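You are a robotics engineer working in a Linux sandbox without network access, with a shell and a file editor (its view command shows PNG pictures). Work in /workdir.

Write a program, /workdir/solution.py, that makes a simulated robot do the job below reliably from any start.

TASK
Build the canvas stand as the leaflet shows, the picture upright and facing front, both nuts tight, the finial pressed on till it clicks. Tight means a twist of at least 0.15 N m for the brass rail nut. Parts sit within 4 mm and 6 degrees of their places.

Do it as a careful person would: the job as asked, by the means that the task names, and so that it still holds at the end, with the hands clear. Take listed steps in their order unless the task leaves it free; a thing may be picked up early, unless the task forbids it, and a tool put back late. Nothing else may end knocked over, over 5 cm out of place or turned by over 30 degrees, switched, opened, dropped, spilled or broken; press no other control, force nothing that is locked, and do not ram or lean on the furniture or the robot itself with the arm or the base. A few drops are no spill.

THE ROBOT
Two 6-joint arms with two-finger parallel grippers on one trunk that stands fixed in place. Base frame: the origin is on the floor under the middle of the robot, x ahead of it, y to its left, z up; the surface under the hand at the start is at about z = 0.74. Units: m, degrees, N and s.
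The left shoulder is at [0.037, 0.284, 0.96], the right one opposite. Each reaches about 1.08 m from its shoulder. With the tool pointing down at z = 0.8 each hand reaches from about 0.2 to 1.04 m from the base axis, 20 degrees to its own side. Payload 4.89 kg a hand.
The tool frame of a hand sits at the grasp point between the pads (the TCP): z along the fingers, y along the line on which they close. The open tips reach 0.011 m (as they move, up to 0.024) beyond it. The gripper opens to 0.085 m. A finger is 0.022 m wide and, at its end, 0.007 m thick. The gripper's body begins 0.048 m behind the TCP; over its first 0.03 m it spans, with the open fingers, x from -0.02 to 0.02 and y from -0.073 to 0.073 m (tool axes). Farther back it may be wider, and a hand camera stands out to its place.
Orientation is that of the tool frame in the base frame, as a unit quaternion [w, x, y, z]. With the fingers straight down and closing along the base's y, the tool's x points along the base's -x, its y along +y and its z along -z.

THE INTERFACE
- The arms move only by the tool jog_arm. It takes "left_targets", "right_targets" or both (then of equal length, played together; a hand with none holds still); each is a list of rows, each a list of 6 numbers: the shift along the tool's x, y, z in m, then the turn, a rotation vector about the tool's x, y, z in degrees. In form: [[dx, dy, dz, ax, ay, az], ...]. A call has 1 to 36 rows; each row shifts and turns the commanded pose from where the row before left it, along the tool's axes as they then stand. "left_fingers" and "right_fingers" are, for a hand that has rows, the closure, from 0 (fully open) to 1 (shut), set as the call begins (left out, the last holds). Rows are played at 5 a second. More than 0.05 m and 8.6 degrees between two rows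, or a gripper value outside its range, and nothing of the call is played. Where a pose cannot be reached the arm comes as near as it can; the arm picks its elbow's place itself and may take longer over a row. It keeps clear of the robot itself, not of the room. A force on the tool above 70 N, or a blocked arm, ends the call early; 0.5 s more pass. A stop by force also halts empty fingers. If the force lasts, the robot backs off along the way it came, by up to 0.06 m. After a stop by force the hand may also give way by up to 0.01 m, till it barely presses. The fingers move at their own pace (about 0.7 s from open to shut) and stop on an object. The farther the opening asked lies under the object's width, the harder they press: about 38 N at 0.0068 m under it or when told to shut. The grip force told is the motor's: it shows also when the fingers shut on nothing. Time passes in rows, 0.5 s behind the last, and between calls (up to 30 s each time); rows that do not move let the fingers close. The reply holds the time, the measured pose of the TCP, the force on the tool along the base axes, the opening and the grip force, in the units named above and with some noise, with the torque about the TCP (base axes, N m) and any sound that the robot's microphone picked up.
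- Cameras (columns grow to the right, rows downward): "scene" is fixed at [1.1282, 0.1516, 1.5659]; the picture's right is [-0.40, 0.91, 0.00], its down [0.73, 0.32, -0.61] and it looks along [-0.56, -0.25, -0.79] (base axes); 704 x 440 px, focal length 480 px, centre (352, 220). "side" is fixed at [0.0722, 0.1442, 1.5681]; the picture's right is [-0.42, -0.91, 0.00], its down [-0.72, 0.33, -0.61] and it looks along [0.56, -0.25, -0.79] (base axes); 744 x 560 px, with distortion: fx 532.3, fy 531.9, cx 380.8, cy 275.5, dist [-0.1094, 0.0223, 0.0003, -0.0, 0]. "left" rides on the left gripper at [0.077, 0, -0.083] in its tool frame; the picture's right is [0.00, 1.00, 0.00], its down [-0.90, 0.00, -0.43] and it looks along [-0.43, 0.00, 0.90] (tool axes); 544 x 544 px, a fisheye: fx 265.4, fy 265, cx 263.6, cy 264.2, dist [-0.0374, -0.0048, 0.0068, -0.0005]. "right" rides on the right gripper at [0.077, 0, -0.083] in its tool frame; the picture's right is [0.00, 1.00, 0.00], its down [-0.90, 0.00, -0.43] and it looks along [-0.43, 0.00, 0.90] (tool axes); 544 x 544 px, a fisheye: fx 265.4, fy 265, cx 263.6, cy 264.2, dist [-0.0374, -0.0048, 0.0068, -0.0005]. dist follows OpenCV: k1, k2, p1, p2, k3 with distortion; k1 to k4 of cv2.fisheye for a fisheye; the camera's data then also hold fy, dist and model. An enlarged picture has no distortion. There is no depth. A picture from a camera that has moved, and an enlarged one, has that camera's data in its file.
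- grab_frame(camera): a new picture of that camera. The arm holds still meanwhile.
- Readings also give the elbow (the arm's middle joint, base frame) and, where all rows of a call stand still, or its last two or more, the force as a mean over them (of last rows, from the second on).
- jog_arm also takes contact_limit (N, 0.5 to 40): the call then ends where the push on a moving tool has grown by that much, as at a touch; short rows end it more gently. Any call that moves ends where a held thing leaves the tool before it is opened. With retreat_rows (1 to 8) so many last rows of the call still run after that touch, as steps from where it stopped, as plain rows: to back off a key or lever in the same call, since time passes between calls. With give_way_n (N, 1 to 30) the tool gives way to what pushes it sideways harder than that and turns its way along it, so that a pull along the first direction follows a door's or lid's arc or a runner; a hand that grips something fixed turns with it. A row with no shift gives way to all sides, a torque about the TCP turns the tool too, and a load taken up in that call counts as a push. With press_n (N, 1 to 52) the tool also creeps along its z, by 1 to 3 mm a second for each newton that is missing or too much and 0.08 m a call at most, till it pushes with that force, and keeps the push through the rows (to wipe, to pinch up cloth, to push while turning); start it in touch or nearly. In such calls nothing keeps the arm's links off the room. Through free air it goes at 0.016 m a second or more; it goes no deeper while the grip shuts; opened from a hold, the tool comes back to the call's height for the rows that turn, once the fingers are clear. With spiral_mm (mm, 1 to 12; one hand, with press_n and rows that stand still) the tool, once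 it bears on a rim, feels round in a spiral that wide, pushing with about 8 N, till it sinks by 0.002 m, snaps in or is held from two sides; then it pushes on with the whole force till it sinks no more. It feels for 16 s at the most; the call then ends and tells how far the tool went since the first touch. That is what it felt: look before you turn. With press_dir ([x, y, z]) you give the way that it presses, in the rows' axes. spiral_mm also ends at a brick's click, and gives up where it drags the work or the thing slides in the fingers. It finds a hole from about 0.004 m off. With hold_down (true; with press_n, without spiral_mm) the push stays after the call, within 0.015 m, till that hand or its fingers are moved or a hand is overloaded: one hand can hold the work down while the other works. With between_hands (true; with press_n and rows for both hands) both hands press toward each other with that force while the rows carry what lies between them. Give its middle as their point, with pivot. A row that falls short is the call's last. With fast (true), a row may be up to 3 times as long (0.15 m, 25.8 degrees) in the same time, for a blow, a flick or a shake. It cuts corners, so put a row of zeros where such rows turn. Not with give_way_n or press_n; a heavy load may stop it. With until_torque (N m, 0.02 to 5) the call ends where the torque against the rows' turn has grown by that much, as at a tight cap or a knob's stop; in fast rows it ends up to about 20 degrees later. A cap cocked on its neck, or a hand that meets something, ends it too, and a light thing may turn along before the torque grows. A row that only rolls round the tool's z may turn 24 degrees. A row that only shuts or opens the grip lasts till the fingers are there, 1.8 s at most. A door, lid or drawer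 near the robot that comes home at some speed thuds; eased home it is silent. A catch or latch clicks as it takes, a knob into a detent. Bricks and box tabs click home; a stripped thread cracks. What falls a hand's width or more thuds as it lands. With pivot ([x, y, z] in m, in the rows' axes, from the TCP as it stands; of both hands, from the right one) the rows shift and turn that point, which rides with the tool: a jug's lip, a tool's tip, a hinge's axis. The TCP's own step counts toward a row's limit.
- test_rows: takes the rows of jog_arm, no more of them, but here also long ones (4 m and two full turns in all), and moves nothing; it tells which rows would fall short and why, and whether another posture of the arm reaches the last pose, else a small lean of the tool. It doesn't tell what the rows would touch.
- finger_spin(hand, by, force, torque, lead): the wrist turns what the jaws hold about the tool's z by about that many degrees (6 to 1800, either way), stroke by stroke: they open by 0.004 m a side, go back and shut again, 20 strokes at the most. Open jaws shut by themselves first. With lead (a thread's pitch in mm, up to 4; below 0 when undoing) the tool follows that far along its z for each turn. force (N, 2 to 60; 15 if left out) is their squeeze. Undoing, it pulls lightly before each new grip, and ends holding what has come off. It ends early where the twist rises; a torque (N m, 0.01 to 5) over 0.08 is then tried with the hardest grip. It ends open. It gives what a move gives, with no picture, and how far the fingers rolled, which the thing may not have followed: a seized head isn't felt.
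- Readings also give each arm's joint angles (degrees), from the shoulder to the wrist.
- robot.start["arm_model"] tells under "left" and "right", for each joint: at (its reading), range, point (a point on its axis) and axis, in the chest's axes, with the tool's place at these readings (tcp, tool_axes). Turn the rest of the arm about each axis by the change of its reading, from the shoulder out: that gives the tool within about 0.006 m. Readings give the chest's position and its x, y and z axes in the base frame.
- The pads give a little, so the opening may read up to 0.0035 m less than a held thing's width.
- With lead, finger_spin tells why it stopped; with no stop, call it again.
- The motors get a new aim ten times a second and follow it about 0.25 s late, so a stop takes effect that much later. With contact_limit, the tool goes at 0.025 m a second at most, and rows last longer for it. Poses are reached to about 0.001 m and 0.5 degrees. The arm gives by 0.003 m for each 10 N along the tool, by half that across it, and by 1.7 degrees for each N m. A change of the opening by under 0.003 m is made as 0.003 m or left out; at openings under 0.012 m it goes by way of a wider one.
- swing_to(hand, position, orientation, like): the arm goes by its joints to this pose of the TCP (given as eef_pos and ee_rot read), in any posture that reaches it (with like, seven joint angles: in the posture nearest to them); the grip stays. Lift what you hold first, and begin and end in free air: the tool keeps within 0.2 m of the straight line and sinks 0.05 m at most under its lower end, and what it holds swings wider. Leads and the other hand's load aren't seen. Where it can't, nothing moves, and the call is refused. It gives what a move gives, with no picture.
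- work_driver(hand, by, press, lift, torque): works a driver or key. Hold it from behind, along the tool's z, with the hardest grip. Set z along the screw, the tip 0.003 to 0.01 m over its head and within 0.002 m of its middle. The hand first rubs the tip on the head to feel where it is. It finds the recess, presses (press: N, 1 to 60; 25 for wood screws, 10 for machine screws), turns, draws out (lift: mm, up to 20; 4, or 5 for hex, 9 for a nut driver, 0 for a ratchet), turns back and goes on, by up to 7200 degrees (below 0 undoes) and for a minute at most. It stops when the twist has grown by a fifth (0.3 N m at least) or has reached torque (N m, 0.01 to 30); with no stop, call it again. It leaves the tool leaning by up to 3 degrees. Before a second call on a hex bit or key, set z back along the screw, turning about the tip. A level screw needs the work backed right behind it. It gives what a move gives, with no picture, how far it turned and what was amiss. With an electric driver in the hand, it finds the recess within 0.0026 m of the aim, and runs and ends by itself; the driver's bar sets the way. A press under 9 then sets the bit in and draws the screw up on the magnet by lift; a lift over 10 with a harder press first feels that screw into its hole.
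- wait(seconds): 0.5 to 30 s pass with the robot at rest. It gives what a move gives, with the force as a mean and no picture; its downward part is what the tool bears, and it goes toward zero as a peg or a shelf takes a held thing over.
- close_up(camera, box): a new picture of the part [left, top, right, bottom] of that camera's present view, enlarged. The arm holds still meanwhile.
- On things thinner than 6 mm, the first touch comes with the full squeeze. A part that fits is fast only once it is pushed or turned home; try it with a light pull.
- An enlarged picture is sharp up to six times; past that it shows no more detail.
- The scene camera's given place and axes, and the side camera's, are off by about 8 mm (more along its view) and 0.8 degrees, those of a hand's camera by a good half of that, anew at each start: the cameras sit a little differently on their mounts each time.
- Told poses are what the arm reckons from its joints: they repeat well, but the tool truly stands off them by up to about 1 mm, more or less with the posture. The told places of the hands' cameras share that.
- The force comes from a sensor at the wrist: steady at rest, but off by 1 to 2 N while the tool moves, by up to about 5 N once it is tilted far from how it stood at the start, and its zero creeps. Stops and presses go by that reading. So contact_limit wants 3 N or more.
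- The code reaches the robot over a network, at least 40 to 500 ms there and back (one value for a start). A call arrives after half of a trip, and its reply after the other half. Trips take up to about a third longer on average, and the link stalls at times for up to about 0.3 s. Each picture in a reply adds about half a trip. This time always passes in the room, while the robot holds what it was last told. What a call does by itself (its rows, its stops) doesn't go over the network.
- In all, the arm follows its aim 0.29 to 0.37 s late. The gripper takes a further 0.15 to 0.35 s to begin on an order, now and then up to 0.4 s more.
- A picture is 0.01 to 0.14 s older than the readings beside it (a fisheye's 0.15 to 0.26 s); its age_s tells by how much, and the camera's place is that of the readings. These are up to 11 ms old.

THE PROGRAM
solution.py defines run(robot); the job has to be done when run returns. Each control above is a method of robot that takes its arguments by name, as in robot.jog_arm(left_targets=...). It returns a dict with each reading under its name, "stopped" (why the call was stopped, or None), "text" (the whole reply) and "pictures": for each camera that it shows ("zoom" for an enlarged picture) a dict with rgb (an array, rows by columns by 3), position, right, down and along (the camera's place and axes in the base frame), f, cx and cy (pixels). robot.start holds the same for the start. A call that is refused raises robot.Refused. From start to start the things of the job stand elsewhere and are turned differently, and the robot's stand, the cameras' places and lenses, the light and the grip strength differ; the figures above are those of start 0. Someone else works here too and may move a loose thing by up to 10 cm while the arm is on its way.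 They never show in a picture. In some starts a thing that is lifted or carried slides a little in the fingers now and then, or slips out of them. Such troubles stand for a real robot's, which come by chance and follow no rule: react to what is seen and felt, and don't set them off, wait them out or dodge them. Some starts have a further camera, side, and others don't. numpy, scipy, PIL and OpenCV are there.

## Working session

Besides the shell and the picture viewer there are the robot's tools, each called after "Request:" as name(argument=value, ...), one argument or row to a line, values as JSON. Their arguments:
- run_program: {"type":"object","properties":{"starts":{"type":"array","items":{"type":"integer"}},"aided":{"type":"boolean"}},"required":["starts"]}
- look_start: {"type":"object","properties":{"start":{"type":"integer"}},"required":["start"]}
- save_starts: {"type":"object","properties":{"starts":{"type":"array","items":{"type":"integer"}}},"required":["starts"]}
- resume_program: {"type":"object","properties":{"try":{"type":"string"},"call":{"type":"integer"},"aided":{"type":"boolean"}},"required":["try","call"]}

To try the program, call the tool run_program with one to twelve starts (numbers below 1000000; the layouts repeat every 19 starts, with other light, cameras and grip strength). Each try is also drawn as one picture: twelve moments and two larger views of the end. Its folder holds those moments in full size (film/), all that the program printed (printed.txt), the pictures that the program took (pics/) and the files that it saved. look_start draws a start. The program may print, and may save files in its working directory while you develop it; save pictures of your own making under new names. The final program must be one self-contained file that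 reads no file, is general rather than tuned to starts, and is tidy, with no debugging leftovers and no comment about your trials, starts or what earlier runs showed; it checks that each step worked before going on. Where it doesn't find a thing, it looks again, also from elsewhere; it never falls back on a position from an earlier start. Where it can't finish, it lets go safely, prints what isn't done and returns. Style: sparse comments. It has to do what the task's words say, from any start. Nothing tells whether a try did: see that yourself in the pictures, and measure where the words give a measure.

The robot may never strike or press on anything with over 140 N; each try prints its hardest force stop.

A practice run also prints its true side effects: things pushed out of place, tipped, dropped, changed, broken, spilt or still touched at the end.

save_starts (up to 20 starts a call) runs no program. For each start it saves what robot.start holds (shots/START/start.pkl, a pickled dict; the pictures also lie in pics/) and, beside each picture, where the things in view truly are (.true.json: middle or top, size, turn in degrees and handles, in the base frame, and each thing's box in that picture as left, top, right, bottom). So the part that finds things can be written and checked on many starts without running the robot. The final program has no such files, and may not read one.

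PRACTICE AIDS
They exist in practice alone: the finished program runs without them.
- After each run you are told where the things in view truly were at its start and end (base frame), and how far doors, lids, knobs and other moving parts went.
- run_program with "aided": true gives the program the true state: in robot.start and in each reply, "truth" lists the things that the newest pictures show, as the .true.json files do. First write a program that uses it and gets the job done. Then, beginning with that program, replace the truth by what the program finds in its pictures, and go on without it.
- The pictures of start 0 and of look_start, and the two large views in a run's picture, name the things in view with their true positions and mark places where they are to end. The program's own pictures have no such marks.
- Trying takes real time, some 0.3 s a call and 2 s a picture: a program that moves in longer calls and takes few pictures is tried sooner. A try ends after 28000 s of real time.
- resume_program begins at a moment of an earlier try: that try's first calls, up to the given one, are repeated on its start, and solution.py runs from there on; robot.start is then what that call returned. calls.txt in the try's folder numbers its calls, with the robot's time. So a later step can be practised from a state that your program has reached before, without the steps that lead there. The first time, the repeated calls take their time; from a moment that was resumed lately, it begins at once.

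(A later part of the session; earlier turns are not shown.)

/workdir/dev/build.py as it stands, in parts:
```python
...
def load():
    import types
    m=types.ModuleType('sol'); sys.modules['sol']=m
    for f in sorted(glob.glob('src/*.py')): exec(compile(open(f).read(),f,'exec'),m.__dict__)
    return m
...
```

```bash
cd /workdir && cat src/e_cell.py src/f_plan.py
```

```text
# The work place: what is known to be where, and how it is found

ROBOT = [box((-150, 180), (-600, 600), (0, 790)), rod((0, 0, 700), (0, 0, 1800), 70), box((-900, -260), (-2000, 2000), (0, 3000))]
LOOSE = ('canvas', 'ledge', 'mast', 'rail', 'upright', 'upright', 'clamp', 'pot', 'nut', 'nut', 'finial', 'peg', 'peg')
WORK_AREA = box((170, 1100), (-600, 500), (-1, 1))


def patch(centre, half):
    return np.array([centre + half * heading(a) for a in range(0, 360, 45)])


def grid(area, pitch):
    xs, ys = (np.arange(-h, h + 0.1, pitch) for h in area.half[:2])
    return carry(area.T, np.stack(np.meshgrid(xs, ys, [0.0]), -1).reshape(-1, 3))


def overhead(ways, tools):
    return 4 * (1 - ways[:, 2])


class Cell:
    def __init__(self, robot):
        self.robot = robot
        self.arms = [Arm(self, 'left', 1), Arm(self, 'right', -1)]
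        self.table, self.things, self.foot, self.mat = Body(shift(0, 0, 740)), [], None, WORK_AREA
        self.slack = [3, 3, 3, 0.5, 0.5, 0.5]
        self.clutter = [box((200, 1600), (-1200, 1200), (0, 195)), box((330, 1600), (-1200, 1200), (0, 280))]

    def call(self, tool, **arguments):
        reply = getattr(self.robot, tool)(**arguments)
        for arm in self.arms:
            arm.read(reply)
        return reply

    def other(self, arm):
        return self.arms[arm is self.arms[0]]

    def top(self, sink=0):
        return box((-2000, 2000), (-2000, 2000), (-500, -sink), self.table.T)

    def standing(self, *skip):
        return (ROBOT + [s.at(self.table.T) for s in self.clutter]
                + [s for t in self.things if t not in skip for s in t.solids()])

    def obstacles(self, *skip):
        return [self.top()] + self.standing(*skip)

    def look(self, targets):
        """One picture from each arm in targets, of the points given there."""
        tools, views = {arm: Body(arm.T) for arm in self.arms}, []
        for arm, points in targets.items():
            picture = self.robot.close_up(camera=arm.name, box=arm.window(points))['pictures']['zoom']
            views.append(View(arm, picture, tools, arm.solids()[7:-2] + self.other(arm).solids()))
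            arm.trim, arm.T = arm.trim @ inv(arm.T) @ tools[arm].T, tools[arm].T
        return views

    def vantage(self, arms, points, ranges, wish, ignore=(), beside=(), aim=14):
        """The arm and the posture from which a camera sees the points best.

        wish prices the directions and tool poses; beside lists postures of the other arm, which else is at rest.
        """
        az, el, roll, far = np.array(list(itertools.product(
            range(0, 360, 20), (10, 22, 35, 50, 65, 78, 89), range(0, 360, 30), ranges))).T
        ahead = about(2, az) @ about(1, -90 - el)
        ways, cameras = -ahead[:, :, 2], np.tile(SAME, (len(az), 1, 1))
        cameras[:, :3, :3] = ahead @ about(2, roll) @ turn(-aim, 0, 0)[:3, :3]
        cameras[:, :3, 3] = points.mean(0) + far[:, None] * ways
        screens = [s for t in self.things if t not in ignore for s in t.solids()]
        found = []
        for arm in arms:
            tools = cameras @ inv(arm.lens.T)
            q, other = arm.solve(tools), self.other(arm)
            postures = list(beside) or [other.rest]
            cost = wish(ways, tools) + arm.effort(q) + np.abs(q - arm.q).max(1) / 150 + np.abs(far / ranges[0] - 1)
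            order = np.argsort(cost)[:min(np.isfinite(cost).sum(), 1200)]
            balls, solids, here = arm.outline(), self.obstacles() + [s for p in postures for s in other.bulk(p)], []
            hiding = screens + other.solids(postures[0])
            for batch in np.array_split(order, len(order) // 60 + 1):
                for i in batch[arm.room(q[batch], balls, solids) > 24]:
                    if not here or cost[i] < min(here)[0]:
                        here.append((cost[i] + 4 * hidden(cameras[i, :3, 3], points, hiding, 1).mean(), i))
                if here and cost[batch[-1]] >= min(here)[0]:
                    break
            found += [(c, arm, q[i]) for c, i in sorted(here)[:1]]
        if not found:
            raise Trouble('no place to look from')
        return min(found, key=lambda f: f[0])[1:]

    def make_way(self, arm, postures):
        """Sends the other arm to rest if it is near any of the arm's postures."""
        other = self.other(arm)
        if arm.room(postures, arm.outline(), other.bulk()).min() < 20:
            other.travel(other.rest)

    def go(self, arm, q, settle=2):
        self.make_way(arm, q)
        try:
            arm.travel(q, settle)
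        except Slipped:
            raise
        except Trouble:
            self.other(arm).travel(self.other(arm).rest)
            arm.travel(q, settle)

    def inspect(self, points, ranges, wish=overhead, arms=None, **options):
        arm, q = self.vantage(arms or [a for a in self.arms if not a.held], points, ranges, wish, **options)
        self.go(arm, q, 3)
        return self.look({arm: points})[0]

    def locate(self, shape, views, area, known, rests=None, pitch=4):
        """The best match for a part in the views, as a thing with its score."""
        spots, rated, solids = grid(area.at(self.table.T), pitch), [], [s for t in known for s in t.solids()]
        for view in views:
            view.prepare(known)
            for rest in rests or shape.rests[:1]:
                rated += view.search(shape, rest, spots, pitch)
        tried, results = [], []
        for pose, _ in sorted(rated, key=lambda r: -r[1]):
            marks = carry(pose, [shape.middle + shape.radius / 3 * e for e in (Z, -Z, Y)[:2 + (shape.spins == 1)]])
            if any(norm(marks - m, axis=1).max() < 3 * pitch for m in tried):
                continue
            tried.append(marks)
            if clearance(solids, carry(pose, shape.balls[None, :, :3]), shape.balls[:, 3])[0] < -2 * pitch:
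                continue
            thing = Thing(shape, inv(self.table.T) @ pose, self.table)
            near = [v for v in views if v.inside(v.project(thing.middle), 10)]
            slack = [Knob(v.tools[v.arm], self.slack, start=v.told) for v in near]
            score = fit(near, [thing], [lying(thing)] + slack, known, pitch * np.array([1.2, 0.8, 0.5, 0.3, 0.25]))[thing]
            for knob in slack:
                knob.body.T = knob.start
            results.append((thing, score))
            if len(results) == 6:
                break
        return max(results, key=lambda r: r[1].share + 1.5 * min(r[1].worst, 0.4), default=(None, Score(0, 0, 0)))

    def find_landmarks(self):
        for x, y in ((620, -60), (500, -250), (750, -200), (500, 200), (800, 200)):
            view = self.inspect(patch(np.array([x, y, 740]), 400), (640, 580, 700), aim=18)
            foot, score = self.locate(SHAPES['foot'], [view], WORK_AREA, [], pitch=6)
            if score.share < 0.55:
                continue
            view = self.inspect(patch(foot.middle, 620), (640, 580, 700), aim=18)
            near = box((-300, 300), (-300, 300), (-1, 1), shift(*foot.T[:3, 3]))
            leaflet, score = self.locate(SHAPES['leaflet'], [view], near, [foot], pitch=8)
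            if score.share > 0.45 and score.worst > 0.3 and score.count > 90:
                self.foot, self.things = foot, [foot, leaflet]
                self.clutter[1] = box((-230, 300), (110, 350), (0, 270), leaflet.T)
                return view
        raise Trouble('the foot and the leaflet were not found')

    def calibrate(self):
        """Finds how the hand cameras sit, and the table's height, from views of the foot."""
        foot, views, knobs = self.foot, [], []
        points = carry(foot.pose, foot.shape.corners)
        for arm in self.arms:
            before = []
            for height in (1, 1, 0.7, 0.7, 0.7):
                def wish(ways, tools):
                    alike = [np.exp(((tools[:, :3, :3] * T[:3, :3]).sum((1, 2)) - 3) / 1.2) for T in before]
                    return 6 * np.abs(ways[:, 2] - height) + 4 * sum(alike)

                view = self.inspect(points, (330, 400, 470), wish, [arm], ignore=[foot])
                before.append(arm.T)
                knob = Knob(view.tools[arm], [6, 6, 6, 0.5, 0.5, 0.5])
                seen = foot.parent.pose @ spot([view], Knob(foot, [8, 8, 0, 0, 0, 0.7]), [])
                view.tools[arm].T = foot.pose @ inv(seen) @ view.tools[arm].T
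                if fit([view], [foot], [knob], self.things, (6, 4, 3, 2, 1.3, 1))[foot].share > 0.5:
                    views.append(view)
                    knobs.append(knob)
            if sum(v.arm is arm for v in views) < 3:
                raise Trouble('the %s camera could not be calibrated' % arm.name)
        self.slack = np.array([0.5, 0.5, 0.5, 0.06, 0.06, 0.06])
        for knob in knobs:
            knob.sigma = self.slack
        knobs += [Knob(arm.lens, [4, 4, 4, 0.5, 0.5, 0.5]) for arm in self.arms]
        knobs += [Knob(self.table, [0, 0, 3, 0, 0, 0]), lying(foot, 10, 0, 0)]
        fit(views, [foot], knobs, self.things, (2, 2, 1.5, 1, 1, 0.9))

    def find_mat(self, view):
        """The blue mat round the foot. Off it, the table is taken to be cluttered."""
        pitch, area = 5, box((100, 1200), (-650, 550), (-1, 1))
        points = grid(area.at(self.table.T), pitch).reshape(-1, int(2 * area.half[0] / pitch) + 1, 3)
        r, g, b = np.moveaxis(view.rgb, 2, 0)
        blue = np.uint8(view.sample((view.warmth() < COOL) & (g > r + 0.2 * (b - r)) & (b > g), points))
        blue = cv2.morphologyEx(blue, cv2.MORPH_OPEN, np.ones((3, 3)))
        count, labels = cv2.connectedComponents(cv2.dilate(blue | (self.foot.solids()[0].distance(points) < 9), np.ones((9, 9))))
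        nearest = norm(points - self.foot.middle, axis=2).argmin()
        T = self.things[1].T
        inside = carry(inv(T), points[(labels == labels.flat[nearest]) & (blue > 0)])
        inside = np.r_[inside, carry(inv(T) @ self.foot.T, self.foot.shape.corners)]
        (x0, y0, _), (x1, y1, _) = np.percentile(inside, (0.1, 99.9), 0)
        self.mat = box((x0, x1), (y0, min(y1, -96)), (-1, 1), T)

    def missing(self):
        names = list(LOOSE)
        for thing in self.things:
            if thing.shape.name in names:
                names.remove(thing.shape.name)
        return names

    def gather(self, views, area, tumbled=False):
        """Adds the missing parts that the views show."""
        failed = set()
        for name in self.missing():
            if name in failed:
                continue
            shape = SHAPES[name]
            thing, score = self.locate(shape, views, area, self.things, shape.rests if tumbled else None)
            if score.share > 0.55 and score.worst > 0.3 and score.count > 20:
                self.things.append(thing)
                if name == 'canvas' and not any(t.shape.name == 'block' for t in self.things):
                    self.things.append(Thing(SHAPES['block'], thing.T @ shift(0, 0, -8), self.table))
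            else:
                failed.add(name)

    def sweep(self, tumbled=False):
        """Looks over the whole mat for the missing parts, from above and then from the sides."""
        area = Solid(self.mat.T, self.mat.half + [70, 30, 0], False)
        count = int(area.half[0] // 130) + 1
        for way, half in ((Z, 225), (heading(90, 55), 260), (heading(180, 60), 260), (heading(45, 70), 200)):
            if self.missing():
                self.gather([self.inspect(patch(carry(self.table.T @ area.T, (x, 0, 0)), half), (470, 420, 530),
                                          lambda ways, tools: 4 * (1 - ways @ way), aim=18)
                             for x in np.linspace(-1, 1, count) * (area.half[0] - 170)], area, tumbled or way is not Z)

    def survey(self):
        for arm in self.arms:
            arm.nudge(max(1130 - arm.T[2, 3], 0) * Z, 45)
        overview = self.find_landmarks()
        self.calibrate()
        leaflet = self.things[1]
        fit([overview], [leaflet], [lying(leaflet)], self.things, (12, 8, 5, 3, 2))
        self.find_mat(overview)
        canvas, score = self.locate(SHAPES['canvas'], [overview], self.mat, self.things)
        if score.share > 0.5:
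            self.things += [canvas, Thing(SHAPES['block'], canvas.T @ shift(0, 0, -8), self.table)]
        self.sweep()
        self.fence()

    def fence(self):
        """Off the mat there may be other work: low near it, and tall farther out."""
        (x, y, _), T = self.mat.half + [60, 30, 0], self.mat.T
        self.clutter[:1] = [box((-x - 600, -x), (-900, 900), (0, 70), T), box((x, x + 600), (-900, 900), (0, 70), T),
                            box((-900, 900), (y, y + 900), (0, 110), T), box((-x - 900, -x - 130), (-900, 900), (0, 270), T)]
# Where the parts belong, and how the hands can get them there

HOVER, OPENING, SKEWS = 22, 8, (0, 9, -9)
Move = namedtuple('Move', 'cost arm part spin grip skew stop')


def skewed(tools, widths, skew):
    """The tool poses leant sideways, which reaches farther; the fingers square the part as they shut."""
    tips = tools[:, :3, 3] + 22 * tools[:, :3, 2]
    R = twist(np.c_[0 * tips, skew * np.cross(Z, tools[:, :3, 1])])
    return moved(R @ moved(tools, -tips), tips + np.outer(widths / 2 + 11, Z) * abs(np.radians(skew)))


class Seat:
    """A part's place on the foot.

    The part goes in along way, in its own axes, and meets a rim at each of the distances from home in rims.
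    anchors pairs the seats that guide it with points at which they do; play is how it may sit, as for a knob.
    It is pushed with touch (N) on its way in, and with push at the end.
    """

    def __init__(self, foot, name, nominal, rims, anchors=(), way=-Z, play=(1, 1, 1, 1.5, 1.5, 1.5), touch=6, push=10):
        self.foot, self.shape, self.nominal, self.rims, self.anchors = foot, SHAPES[name], nominal, rims, anchors
        self.way, self.play, self.touch, self.push, self.part = way, np.array(play, float), touch, push, None

    @property
    def pose(self):
        nominal = self.foot.pose @ self.nominal
        rows, misses = [0.01 * np.eye(6)], [np.zeros(6)]
        for guide, point in self.anchors:
            stray = inv(nominal) @ guide.part.pose @ inv(guide.nominal) @ self.nominal if guide else SAME
            rows.append(np.c_[np.eye(3), np.radians(np.cross(np.eye(3), point)).T])
            misses.append(carry(stray, point) - point)
        return nominal @ twist(np.linalg.lstsq(np.concatenate(rows), np.concatenate(misses), rcond=None)[0])

    @property
    def inward(self):
        return self.pose[:3, :3] @ self.way

    def before(self, distance):
        return moved(self.pose, -distance * self.inward)

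    def distance(self, part):
        return (self.pose[:3, 3] - part.pose[:3, 3]) @ self.inward

    def knob(self, scale=1):
        return Knob(self.part, scale * self.play, start=inv(self.part.parent.pose) @ self.pose)


def leaflet_steps(foot):
    """The seats in the leaflet's order."""
    def level(x, y, z):
        return BEAM @ shift(x, y, z - MORTISE)

    def along(guide, *heights, x=0):
        return [(guide, (x + dx, 0, z)) for z in heights for dx in (-5, 5)]

    sides, standing = (-SPAN, SPAN), (0.25, 0.25, 0.6, 0.6, 0.6, 0.6)
    uprights = [Seat(foot, 'upright', level(x, 0, 0), [MORTISE], play=standing, push=15) for x in sides]
    pegs = [Seat(foot, 'peg', u.nominal @ frame((0, -25, PEG_LEVEL), Y, Z), [19], along(u, 18, 32), Z,
                 (0.4, 0.4, 1, 1.5, 1.5, 0), 3, 3) for u in uprights]
    ledge, rail = (Seat(foot, name, level(0, 0, z), rims, [a for u, x in zip(uprights, sides) for a in along(u, 0, rims[-1], x=x)],
                        touch=touch, push=touch)
                   for name, z, rims, touch in (('ledge', LEDGE_LEVEL, [150, 125], 4), ('rail', RAIL_LEVEL, [25], 6)))
    nuts = [Seat(foot, 'nut', level(x, 0, RAIL_LEVEL + 14), [11], along(u, -50, 11), play=(0.4, 0.4, 1, 1, 1, 0), touch=3)
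            for u, x in zip(uprights, sides)]
    mast = Seat(foot, 'mast', level(0, 0, 0), [RAIL_LEVEL + 14, LEDGE_LEVEL + 16, MORTISE],
                along(None, MORTISE) + along(rail, RAIL_LEVEL + 7), play=standing, push=15)
    canvas = Seat(foot, 'canvas', level(0, -23.5, LEDGE_LEVEL + 16), [8], along(ledge, 0) + along(rail, 116),
                  play=(2, 2, 1, 1.5, 1, 1.5), touch=4, push=3)
    clamp = Seat(foot, 'clamp', level(0, 0, CLAMP_LEVEL), [42, 31.5], along(mast, 0, 31.5), touch=4, push=4)
    pot = Seat(foot, 'pot', shift(0, -56.1, PLATE), [8], play=(1.5, 1.5, 1, 1, 1, 0), touch=4, push=3)
    finial = Seat(foot, 'finial', level(0, 0, MAST_LEVEL), [10.5], along(mast, -50, 10), play=(0.4, 0.4, 1, 1.5, 1.5, 0), push=25)
    return uprights + pegs + [ledge, rail] + nuts + [mast, canvas, clamp, pot, finial]


class Planner(Cell):
    def access(self, arm, part, tools, widths, out, reach):
        """The cost of each tool pose on the part: open fingers come along the tool, shut ones go along out."""
        stops = [(moved(tools, d * out), 0) for d in np.linspace(0, reach, 2 + int(reach // 30))]
        stops += [(tools @ shift(0, 0, -d), OPENING) for d in (0, 20, 45, 70)]
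        q = arm.solve(np.array([T for T, _ in stops])).reshape(len(stops), -1, 6)
        cost = np.where(np.abs(q - q[0]).max((0, 2)) < 60, arm.effort(q).max(0), np.inf)
        other, gaps = self.other(arm), np.full(len(tools), 30.0)
        solids = self.standing(part) + other.bulk(other.rest)[:7]
        for width in set(widths):
            balls = gripper_balls(width)
            lowest = (tools[:, 2, :3] @ balls[:, :3].T - balls[:, 3]).min(1) + tools[:, 2, 3] - self.table.T[2, 3]
            cost[(widths == width) & (lowest < 0)] = np.inf
            for k, (_, extra) in enumerate(stops):
                alive = np.flatnonzero((widths == width) & np.isfinite(cost) & (gaps > 1))
                if len(alive):
                    gaps[alive] = np.minimum(gaps[alive], arm.room(q[k, alive], gripper_balls(width + extra), solids + [self.top(12)]))
        return np.where(gaps > 1, cost + 3 / np.maximum(gaps, 1), np.inf)

    def holds(self, arm, part, poses, grips, out=Z, reach=50, skew=0):
        """The costs of the grips, a row for each of the part's poses."""
        tools = (np.array(poses)[:, None] @ np.array([g.T for g in grips])).reshape(-1, 4, 4)
        widths = np.tile([g.width for g in grips], len(poses))
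        _, first, back = np.unique(np.c_[tools.reshape(-1, 16), widths].round(2) + 0.0, True, True, axis=0)
        costs = self.access(arm, part, skewed(tools[first], widths[first], skew), widths[first], out, reach)
        return costs[back].reshape(len(poses), -1) + abs(skew) / 3

    def stops(self, part):
        """Poses in which the part can be laid down on the mat, the roomiest first."""
        shape, rng = part.shape, np.random.default_rng(0)
        places = grid(Solid(self.table.T @ self.mat.T, self.mat.half - [20, 20, 0], False), 15)
        count = 3000
        poses = moved(twist(np.pad(rng.uniform(0, 360, (count, 1)), ((0, 0), (5, 0)))) @ rng.choice(shape.rests[:shape.firm], count),
                      rng.choice(places, count) * [1, 1, 0] + self.table.T[:3, 3])
        points = shape.balls[:, :3] @ poses[:, :3, :3].transpose(0, 2, 1) + poses[:, None, :3, 3]
        mat = Solid(self.table.T @ self.mat.T, self.mat.half + [0, 0, 500], False)
        gaps = np.minimum(clearance(self.standing(part), points, shape.balls[:, 3], 50), 15 - mat.distance(points).max(1))
        return poses[np.argsort(-gaps - rng.uniform(0, 15, count))][np.sort(-gaps) < -12]

    def plan(self, seat, parts, shunned):
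        """The next move toward the seat: straight there, or to a stop from where a better grip is to be had."""
        shape, grips = seat.shape, seat.shape.grips
        steps = shape.spins or 24
        spins = [turn(0, 0, 360 * k / steps) for k in range(steps)]
        prices = {arm: np.array([g.cost + shunned.count((arm, id(g))) for g in grips]) for arm in self.arms}
        ends = {arm: prices[arm] + self.holds(arm, None, [seat.pose], grips, -seat.inward, seat.rims[0] + HOVER)[0]
                for arm in self.arms}

        def cheapest(part, poses, others, skew=0):
            """For each pose, the cheapest grip there, counting each arm's costs for the grips elsewhere."""
            best = [Move(np.inf, *[None] * 6)] * len(poses)
            for arm, other in others.items():
                usable = np.flatnonzero(np.isfinite(other))
                if len(usable):
                    costs = self.holds(arm, part, [T @ s for T in poses for s in spins], [grips[i] for i in usable], skew=skew)
                    for n, table in enumerate(costs.reshape(len(poses), steps, -1) + other[usable]):
                        k, i = np.unravel_index(table.argmin(), table.shape)
                        if table[k, i] < best[n].cost:
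                            best[n] = Move(table[k, i], arm, part, spins[k], grips[usable[i]], skew, None)
            return best

        best = min((cheapest(part, [part.pose], ends, skew)[0] for part in parts for skew in SKEWS), key=lambda m: m.cost)
        for part in parts:
            if best.cost < 4:
                break
            starts = {arm: np.concatenate([self.holds(arm, part, [part.pose], grips, skew=s) for s in SKEWS]) for arm in self.arms}
            firsts = {arm: starts[arm].min(0) + 0.3 * prices[arm] for arm in self.arms}
            stops = self.stops(part) if np.isfinite(list(firsts.values())).any() else []
            for n in range(0, min(len(stops), 400), 20):
                if n >= 60 and best.arm:
                    break
                batch = stops[n:n + 20]
                for stop, there, on in zip(batch, cheapest(part, batch, firsts), cheapest(part, batch, ends)):
                    if there.cost + on.cost + 2 < best.cost:
                        column = [g is there.grip for g in grips].index(True)
                        best = there._replace(cost=there.cost + on.cost + 2, spin=SAME, stop=stop @ there.spin,
                                              skew=SKEWS[starts[there.arm][:, column].argmin()])
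        if not best.arm:
            raise Trouble('no grip gets the %s to its place' % shape.name)
        return best
```

```bash
cd /workdir && cat dev/hooks.py dev/t_survey.py dev/off.py dev/plan_test.py dev/build.py dev/sub.py dev/truth.py dev/sheet.py; ls; ls runs; ls start0/pics
```

```text
# ---- dev hooks (not in the final program)
import pickle as _pk, time as _tm, os as _os, traceback as _tb
np.set_printoptions(precision=1, suppress=True, linewidth=220)
_LOG = open('log.txt', 'w') if not globals().get('OFFLINE') else None
_S = dict(clock=0, nv=0, nf=0, ncall=0, cell=None, t0=_tm.time())
def log(*a):
    t = '%6.1f c%d ' % (_S['clock'], _S['ncall']) + ' '.join(str(x) for x in a)
    if _LOG: _LOG.write(t + '\n'); _LOG.flush()
    else: print(t)
def tname(b):
    return b.shape.name if hasattr(b, 'shape') else getattr(b, 'name', 'lens' if isinstance(b.parent, Arm) else 'tool')
def dump_state(c):
    def ref(p): return ('arm', p.name) if isinstance(p, Arm) else ('table',) if p is c.table else ('thing', c.things.index(p))
    return dict(table=c.table.T, mat=tuple(c.mat), clutter=[tuple(s) for s in c.clutter],
                things=[dict(name=t.shape.name, T=t.T, parent=ref(t.parent), up=t.up, level=t.level, seat=t.seat and t.seat.label) for t in c.things],
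                arms=[dict(T=a.T, q=a.q, width=a.width, lens=a.lens.T, trim=a.trim, grasp=a.grasp and tuple(a.grasp)) for a in c.arms])
def load_state(c, d, arms=True):
    c.table.T = d['table']; c.mat = Solid(*d['mat']); c.clutter = [Solid(*s) for s in d['clutter']]
    c.things = [Thing(SHAPES[t['name']], t['T'], c.table) for t in d['things']]
    c.foot = c.things[0] if c.things else None
    for a, e in zip(c.arms, d['arms']):
        a.lens.T = e['lens']; a.grasp = e['grasp'] and Grip(*e['grasp']); a.held = None
        if arms: a.T, a.q, a.width, a.trim = e['T'], e['q'], e['width'], e['trim']
    for t, e in zip(c.things, d['things']):
        p = e['parent']; t.up, t.level = e['up'], e['level']
        if p[0] == 'arm': t.parent = c.arms[p[1] == 'right']; t.parent.held = t
        if p[0] == 'thing': t.parent = c.things[p[1]]
        if e['seat']:
            t.seat = [s for s in c.seats if s.label == e['seat']][0]; t.seat.part = t
def overlay(view, things, around, reach=0.9):
    im = cv2.resize(view.raw, None, fx=1.5, fy=1.5, interpolation=cv2.INTER_CUBIC)
    for t in things:
        e = view.visible(t, around)
        if len(e) < 1: continue
        m = view.match(t.chain(view.tools)[-1][1], e, reach)
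        for uv, g in zip(view.project(m.points), m.good):
            cv2.circle(im, tuple(int(((x + .5) * 1.5 - .5) * 8) for x in uv), 11, (0, 255, 0) if g else (255, 0, 60), -1, 16, 3)
    return im
def save_jpg(name, im): cv2.imwrite(name, im[..., ::-1], [1, 88])
_vi = View.__init__
def _vinit(self, arm, picture, tools, hands):
    _vi(self, arm, picture, tools, hands); self.raw = np.ascontiguousarray(picture['rgb']); self.id = _S['nv']; _S['nv'] += 1; _S['ncall'] += 1
    if _LOG:
        d = {k: v for k, v in picture.items() if k != 'rgb'}; d['png'] = cv2.imencode('.png', self.raw)[1]
        _pk.dump(dict(picture=d, arm=arm.name, state=dump_state(arm.cell)), open('v%03d.pkl' % self.id, 'wb'))
        log('view', self.id, arm.name, 'f', self.f, 'eye', self.camera[:3, 3], 'faint %.1f' % self.faint, 'cam-tcp', offset(arm.T, self.told)[:3])
View.__init__ = _vinit
_fit = fit; _quiet = [0]
def fit(views, things, knobs, around, *a, **k):
    t0 = _tm.process_time(); before = [kn.body.T for kn in knobs]; r = _fit(views, things, knobs, around, *a, **k)
    if not _quiet[0]:
        log('fit', _S['nf'], 'views', [v.id for v in views], ' '.join('%s(%.2f %.2f %d)' % (tname(t), *r[t]) for t in things), '%.1fs' % (_tm.process_time() - t0))
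        log('      ', ' '.join('%s%s' % (tname(kn.body), np.array2string(kn.value(), precision=2, floatmode='fixed', sign='+').replace(' ', ',')) for kn in knobs))
        if _LOG:
            for v in views: save_jpg('f%03d_%03d.jpg' % (_S['nf'], v.id), overlay(v, things, around))
        _S['nf'] += 1
    return r
_loc = Cell.locate
def _locate(self, shape, views, area, known, *a, **k):
    t0 = _tm.process_time(); _quiet[0] += 1
    try: t, s = _loc(self, shape, views, area, known, *a, **k)
    finally: _quiet[0] -= 1
    log('locate', shape.name, [v.id for v in views], '(%.2f %.2f %d)' % tuple(s), t and t.middle, t and t.pose[:3, 0].round(2).tolist(), t and t.up, '%.1fs' % (_tm.process_time() - t0))
    return t, s
Cell.locate = _locate
_call = Cell.call
def _ccall(self, tool, **k):
    _S['cell'] = self; r = _call(self, tool, **k); _S['clock'] = r['clock']; _S['ncall'] += 1
    h = k.get('hand') or ('left' if 'left_targets' in k else 'right'); a = self.arms[h == 'right']
    rows = np.array(k.get(h + '_targets', [[0] * 6])); extra = {x: y for x, y in k.items() if 'targets' not in x}
    tail = [l for l in r['text'].split('\n') if not l.startswith(('left', 'right', 'chest', 'clock'))]
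    log('  ', tool, h[0], len(rows), 'd', rows[:, :3].sum(0) * 1000, extra or '', '->', a.T[:3, 3], 'F', a.force, 'M', r[h + '_wrist_torque'], 'w %.1f/%.0f' % (a.width, a.squeeze),
        ' '.join(tail).replace('the force on the tool changed by as much as was asked; the commanded pose now lies on the row\'s line, as far along as the tool got', 'TOUCH'))
    return r
Cell.call = _ccall
def wrap(cls, name, show=lambda self, r, *a, **k: ''):
    f = getattr(cls, name)
    def g(self, *a, **k):
        t0 = _tm.process_time()
        try: r = f(self, *a, **k)
        except Trouble as e:
            log('!!', name, type(e).__name__, e); raise
        log(name, show(self, r, *a, **k), '%.1fs' % (_tm.process_time() - t0)); return r
    setattr(cls, name, g)
wrap(Cell, 'vantage', lambda s, r, *a, **k: '%s %s' % (r[0].name, r[1].round()))
wrap(Arm, 'route', lambda s, r, *a, **k: '%s %d legs' % (s.name, len(r)))
wrap(Cell, 'find_mat', lambda s, r, *a, **k: '%s %s' % (s.mat.T[:3, 3], s.mat.half))
def run(robot):
    c = Cell(robot)
    try: c.survey()
    except Exception: log(_tb.format_exc())
    _pk.dump(dump_state(c), open('state_survey.pkl', 'wb'))
    print(_S['clock'], 'cpu', _tm.process_time(), 'wall', _tm.time() - _S['t0'], len(c.things), _os.getcwd(), _os.cpu_count())
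"""offline helpers: m = module with hooks; mock robot"""
import sys,pickle,os,numpy as np,cv2,time
sys.path.insert(0,'/workdir/dev')
import build,truth
m=build.load(); m.OFFLINE=True
exec(compile(open('/workdir/dev/hooks.py').read(),'dev/hooks.py','exec'),m.__dict__)
for f in ('hooks2',):
    if os.path.exists(f'/workdir/dev/{f}.py'): exec(compile(open(f'/workdir/dev/{f}.py').read(),f,'exec'),m.__dict__)
from scipy.spatial.transform import Rotation as Rot
class Mock:
    def __init__(s,k=0): s.start=truth.start(k); s.r=dict(s.start); s.r.update(stopped=None,text='',clock=0); s.rows=0
    def jog_arm(s,**k):
        for a in s.cell.arms:
            if a.name+'_targets' not in k: continue
            T=a.T@m.inv(a.trim); rows=k[a.name+'_targets']; assert 1<=len(rows)<=36
            for r in rows:
                r=np.array(r,float); assert m.norm(r[:3])<=.05 and m.norm(r[3:])<=8.6,r
                T=T@m.twist(r*np.repeat([1000,1],3))
            q=a.solve(T)[0]
            if np.isfinite(q).all(): s.r[a.name+'_joint angles']=np.insert(q,2,0)
            s.r[a.name+'_eef_pos']=T[:3,3]/1000; s.r[a.name+'_ee_rot']=np.roll(Rot.from_matrix(T[:3,:3]).as_quat(),1)
            s.r['clock']+=len(rows)*.2+.8
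            if a.name+'_fingers' in k: s.r[a.name+'_gripper_width']=.0855*(1-k[a.name+'_fingers'])
        return s.r
def cell(k=0):
    r=Mock(k); c=getattr(m,'Job',m.Cell)(r); r.cell=c; return c
def view(c,run,i,state=True,tools=None):
    d=pickle.load(open(f'/workdir/runs/{run}/v{i:03d}.pkl','rb')); p=dict(d['picture']); p['rgb']=cv2.imdecode(p['png'],1)
    if state: m.load_state(c,d['state'])
    else:
        for a,e in zip(c.arms,d['state']['arms']): a.T,a.q,a.width=e['T'],e['q'],e['width']
    a=c.arms[d['arm']=='right']
    v=m.View(a,p,tools or {x:m.Body(x.T) for x in c.arms},a.solids()[7:-2]+c.other(a).solids()); v.id=i; return v
def from_truth(c,k):
    c.things=[]; L=truth.load(k); out=[]
    foot=[t for t in L if t['name']=='easel foot'][0]
    L.sort(key=lambda t:(t is not foot,t['name']!='leaflet',abs(t['centre'][1]-foot['centre'][1])))
    nl=0
    for t in L:
        n=t['name'].split()[-1]; s=m.SHAPES[n]; x,y=np.array(t['centre'][:2])*1000
        if n=='leaflet':
            nl+=1
            if nl>1: continue
        T=m.shift(x,y,0)@m.turn(0,0,t['yaw'])
        if n in('upright','mast'): T=T@m.shift(0,0,s.corners[:,1].max())@m.turn(-90,0,0)@m.shift(*-s.middle)
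        else: T=T@s.rests[0]
        c.things.append(m.Thing(s,T,c.table))
    c.foot=c.things[0]; lf=c.things[1].T
    fx,fy=c.foot.T[:2,3]
    c.mat=m.box((-360,360),(-175,175),(-1,1),m.shift(fx,fy+50,0)@m.turn(0,0,180))
    return c
def show(ims,out='/tmp/o.png',cols=3,scale=1,labels=None):
    from sheet import sheet; from PIL import Image
    sheet([Image.fromarray(i) for i in ims],out,cols,scale,labels)
import sys; sys.path.insert(0,'/workdir/dev')
from off import *
m.log=lambda *a:None
def describe(mv):
    g=mv.grip; P=mv.part.pose@mv.spin@g.T
    return '%s%.1f%s'%(mv.arm.name[0].upper(),mv.cost,'s' if mv.skew else '')
def one(k,verbose=False):
    r=Mock(k); c=m.Planner(r); r.cell=c; from_truth(c,k)
    if not any(t.shape.name=='block' for t in c.things):
        cv=[t for t in c.things if t.shape.name=='canvas'][0]; c.things.append(m.Thing(m.SHAPES['block'],cv.T@m.shift(0,0,-8),c.table))
    c.mat=m.box((-338,338),(-157,157),(-1,1),m.shift(c.foot.T[0,3],c.foot.T[1,3]+42,0)@m.turn(0,0,180))
    c.clutter[1]=m.box((-230,300),(110,350),(0,270),c.things[1].T); c.fence()
    seats=m.leaflet_steps(c.foot); out=[]; t0=time.time()
    for s in seats:
        parts=[t for t in c.things if t.shape is s.shape and not t.seat]; txt=s.shape.name[:3]+':'
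        for _ in range(3):
            try: mv=c.plan(s,parts,[])
            except m.Trouble as e: txt+='FAIL'; mv=None; break
            txt+=describe(mv)
            if verbose:
                P=mv.part.pose@mv.spin@mv.grip.T; E=(s.pose if mv.stop is None else mv.stop)@mv.grip.T
                print(s.shape.name,describe(mv),'w',mv.grip.width,'at',mv.grip.T[:3,3],'pick z',P[:3,2].round(2).tolist(),'cam',P[:3,0].round(1).tolist(),'| end z',E[:3,2].round(2).tolist(),'cam',E[:3,0].round(1).tolist(),E[:3,3],mv.arm.solve(E)[0].round())
            if mv.stop is None: break
            txt+='>'; mv.part.put(mv.stop,c.table); mv.part.settle()
        p=mv.part if mv else parts[0]; p.put(s.pose,c.foot); p.seat=s; s.part=p; out.append(txt)
    print(k,' '.join(out),'%.0fs'%(time.time()-t0),flush=True)
if __name__=='__main__':
    ks=[int(a) for a in sys.argv[1:] if a!='v']
    for k in ks: one(k,'v' in sys.argv)
def setup(k,upto):
    r=Mock(k); c=m.Planner(r); r.cell=c; from_truth(c,k)
    c.mat=m.box((-338,338),(-157,157),(-1,1),m.shift(c.foot.T[0,3],c.foot.T[1,3]+42,0)@m.turn(0,0,180))
    c.clutter[1]=m.box((-230,300),(110,350),(0,270),c.things[1].T); c.fence()
    seats=m.leaflet_steps(c.foot)
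    for s in seats[:upto]:
        p=[t for t in c.things if t.shape is s.shape and not t.seat][0]; p.put(s.pose,c.foot); p.seat=s; s.part=p
    return c,seats
def why(c,part,pose,G,out=m.Z,reach=50,top=3):
    tools=pose@np.array([g.T for g in G]); res=[]
    named=[(n,[s]) for n,s in zip(('robot','neck','wall'),m.ROBOT)]+[('clutter%d'%i,[s.at(c.table.T)]) for i,s in enumerate(c.clutter)]+[(t.shape.name,t.solids()) for t in c.things if t is not part]+[('table',[c.top(12)])]
    for a in c.arms:
        o=c.other(a); nm=named+[('other',o.bulk(o.rest)[:7])]; allS=[s for _,ss in nm for s in ss]; rows=[]
        for g,T in zip(G,tools):
            stops=[(m.moved(T,d*out),0) for d in np.linspace(0,reach,3)]+[(T@m.shift(0,0,-d),m.OPENING) for d in (0,20,45,70)]
            q=a.solve(np.array([s for s,_ in stops]))
            b=m.gripper_balls(g.width)
            if not np.isfinite(q).all() or (m.carry(T,b[:,:3])[:,2]-b[:,3]).min()<740: continue
            gp=[a.room(qq,m.gripper_balls(g.width+e),allS)[0] for qq,(_,e) in zip(q,stops)]; k=int(np.argmin(gp))
            rows.append((gp[k],k,g,q[k],stops[k][1],T))
        rows.sort(key=lambda r:-r[0]); print('  ',a.name,len(rows),'in reach')
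        for gp,k,g,q,e,T in rows[:top]:
            bl=min((a.room(q,m.gripper_balls(g.width+e),ss)[0],n) for n,ss in [('self',[])]+nm)
            print('      %.1f stop %d'%(gp,k),bl[1],'w',g.width,g.T[:3,3].round(),'z',T[:3,2].round(1).tolist())
import glob,sys,os
os.chdir('/workdir')
def core(): return '\n\n'.join(open(f).read().rstrip()+'\n' for f in sorted(glob.glob('src/*.py')))
def load():
    import types
    m=types.ModuleType('sol'); sys.modules['sol']=m
    for f in sorted(glob.glob('src/*.py')): exec(compile(open(f).read(),f,'exec'),m.__dict__)
    return m
if __name__=='__main__':
    s=core()
    for f in sys.argv[1:]: s+='\n\n'+(open(f).read() if os.path.exists(f) else f)+'\n'
    open('solution.py','w').write(s); print(len(s.splitlines()),'lines')
def sub(f,a,b):
    f='/workdir/'+f; s=open(f).read(); assert s.count(a)==1,(f,a,s.count(a)); open(f,'w').write(s.replace(a,b))
import json,glob,pickle
def load(s):
    T={}
    for f in glob.glob(f'/workdir/shots/{s}/pics/*.true.json'):
        for t in json.load(open(f))['things']:
            T[(t['name'],tuple(t['centre']))]=t
    return [T[k] for k in sorted(T)]
def start(s): return pickle.load(open(f'/workdir/shots/{s}/start.pkl','rb'))
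import sys
from PIL import Image, ImageDraw
def sheet(files, out, cols=3, scale=1.0, labels=None):
    ims=[Image.open(f).convert('RGB') if isinstance(f,str) else f for f in files]
    w=int(max(i.width for i in ims)*scale); h=int(max(i.height for i in ims)*scale)
    rows=(len(ims)+cols-1)//cols
    S=Image.new('RGB',(w*cols,h*rows))
    for k,i in enumerate(ims):
        i=i.resize((int(i.width*scale),int(i.height*scale)),Image.LANCZOS)
        d=ImageDraw.Draw(i); t=labels[k] if labels else (files[k][-40:] if isinstance(files[k],str) else str(k))
        d.rectangle([0,0,6*len(t)+4,12],fill=(0,0,0)); d.text((2,0),t,fill=(255,255,0))
        S.paste(i,((k%cols)*w,(k//cols)*h))
    S.save(out)
if __name__=='__main__':
    sheet(sys.argv[4:],sys.argv[1],int(sys.argv[2]),float(sys.argv[3]))
dev
pics
runs
shots
solution.py
src
start0
002_start17
003_start17
004_start0
005_start0
007_start3
008_start3
009_start22
009_start3
009_start41
010_start0
010_start1
010_start10
010_start14
010_start2
010_start5
011_start5
012_start0
012_start10
012_start14
012_start5
013_start0
013_start10
013_start14
013_start5
000_left.json
000_left.png
000_right.json
000_right.png
000_scene.json
000_scene.png
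000_side.json
000_side.png
```

View /workdir/start0/pics/000_scene.png

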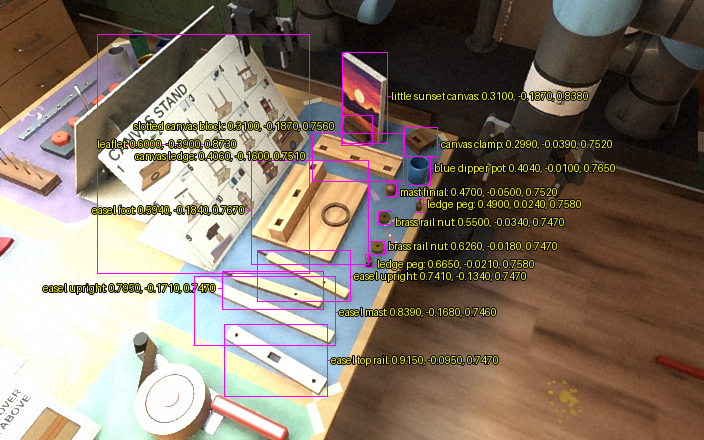

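```bash
cd /workdir && ls pics | head -50; ls runs/002_start17 runs/004_start0 runs/005_start0 runs/004_start0/pics | head -80; python3 -c "
import sys; sys.path.insert(0,'dev'); import truth
for t in truth.load(0): print({k:v for k,v in t.items() if k!='box'})
"; cat runs/013_start0/calls.txt | head -50
```

```text
runs/002_start17:
calls.txt
film
film.png
leaf00.png
leaf01.png
leaf02.png
leaf03.png
leaf04.png
leaf05.png
leaf06.png
leaf07.png
leaf08.png
leaf09.png
leaf10.png
leaf_all.png
pics
printed.txt
solution.py

runs/004_start0:
calls.txt
film
film.png
leaf0.png
leaf1.png
leaf2.png
leaf3.png
leaf4.png
leaf5.png
leaf6.png
pics
printed.txt
saved.pkl
solution.py

runs/004_start0/pics:
000_left.json
000_left.png
000_right.json
000_right.png
000_scene.json
000_scene.png
000_side.json
000_side.png
005_zoom.json
005_zoom.png
007_zoom.json
007_zoom.png
010_zoom.json
010_zoom.png
012_zoom.json
012_zoom.png
014_zoom.json
014_zoom.png
017_zoom.json
017_zoom.png
019_zoom.json
019_zoom.png
020_left.json
020_left.png

runs/005_start0:
calls.txt
film
film.png
foot_top.png
pics
printed.txt
solution.py
{'name': 'blue dipper pot', 'centre': [0.404, -0.01, 0.765], 'size': [0.045, 0.045, 0.05], 'yaw': -62.0, 'tilt': 0, 'foot_top_z': [0.74, 0.79]}
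{'name': 'brass rail nut', 'centre': [0.55, -0.034, 0.747], 'size': [0.027, 0.027, 0.015], 'yaw': 113.0, 'tilt': 0, 'foot_top_z': [0.74, 0.755]}
{'name': 'brass rail nut', 'centre': [0.626, -0.018, 0.747], 'size': [0.027, 0.027, 0.015], 'yaw': -102.0, 'tilt': 0, 'foot_top_z': [0.74, 0.755]}
{'name': 'canvas clamp', 'centre': [0.299, -0.039, 0.752], 'size': [0.052, 0.056, 0.025], 'yaw': -119.0, 'tilt': 0, 'foot_top_z': [0.74, 0.765]}
{'name': 'canvas ledge', 'centre': [0.406, -0.16, 0.751], 'size': [0.208, 0.057, 0.023], 'yaw': -90.0, 'tilt': 0, 'foot_top_z': [0.74, 0.763]}
{'name': 'easel foot', 'centre': [0.594, -0.184, 0.767], 'size': [0.216, 0.18, 0.054], 'yaw': -178.0, 'tilt': 0, 'foot_top_z': [0.74, 0.794]}
{'name': 'easel mast', 'centre': [0.839, -0.168, 0.746], 'size': [0.022, 0.012, 0.298], 'yaw': 180.0, 'tilt': 90, 'foot_top_z': [0.74, 0.752]}
{'name': 'easel top rail', 'centre': [0.915, -0.095, 0.747], 'size': [0.2, 0.028, 0.014], 'yaw': 84.0, 'tilt': 0, 'foot_top_z': [0.74, 0.754]}
{'name': 'easel upright', 'centre': [0.741, -0.134, 0.747], 'size': [0.018, 0.014, 0.21], 'yaw': 175.0, 'tilt': 90, 'foot_top_z': [0.74, 0.754]}
{'name': 'easel upright', 'centre': [0.795, -0.171, 0.747], 'size': [0.018, 0.014, 0.21], 'yaw': -176.0, 'tilt': 90, 'foot_top_z': [0.74, 0.754]}
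{'name': 'leaflet', 'centre': [0.6, -0.39, 0.873], 'size': [0.42, 0.193, 0.265], 'yaw': -180.0, 'tilt': 0, 'foot_top_z': [0.74, 1.005]}
{'name': 'ledge peg', 'centre': [0.49, 0.024, 0.758], 'size': [0.015, 0.015, 0.037], 'yaw': 22.0, 'tilt': 0, 'foot_top_z': [0.74, 0.777]}
{'name': 'ledge peg', 'centre': [0.665, -0.021, 0.758], 'size': [0.015, 0.015, 0.037], 'yaw': 99.0, 'tilt': 0, 'foot_top_z': [0.74, 0.777]}
{'name': 'little sunset canvas', 'centre': [0.31, -0.187, 0.838], 'size': [0.13, 0.016, 0.18], 'yaw': 65.0, 'tilt': 0, 'foot_top_z': [0.748, 0.928]}
{'name': 'mast finial', 'centre': [0.47, -0.05, 0.752], 'size': [0.024, 0.024, 0.024], 'yaw': -63.0, 'tilt': 0, 'foot_top_z': [0.74, 0.764]}
{'name': 'slotted canvas block', 'centre': [0.31, -0.187, 0.756], 'size': [0.08, 0.07, 0.032], 'yaw': -115.0, 'tilt': 0, 'foot_top_z': [0.74, 0.772]}
1 1.2 s jog_arm
2 2.8 s jog_arm
3 5.2 s jog_arm
4 5.4 s close_up
5 12.2 s jog_arm
6 12.3 s close_up
7 17.0 s jog_arm
8 17.2 s close_up
9 20.1 s jog_arm
10 25.3 s jog_arm
11 25.4 s close_up
12 29.7 s jog_arm
13 29.9 s close_up
14 36.6 s jog_arm
15 36.7 s close_up
16 42.4 s jog_arm
17 42.5 s close_up
18 46.6 s jog_arm
19 46.7 s close_up
20 52.0 s jog_arm
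21 52.2 s close_up
22 56.9 s jog_arm
23 61.1 s jog_arm
24 61.2 s close_up
25 67.5 s jog_arm
26 67.6 s close_up
27 74.4 s jog_arm
28 74.5 s close_up
29 78.5 s jog_arm
30 78.6 s close_up
31 81.7 s jog_arm
32 81.8 s close_up
33 85.5 s jog_arm
34 85.6 s close_up
35 89.4 s jog_arm
36 89.6 s close_up
```

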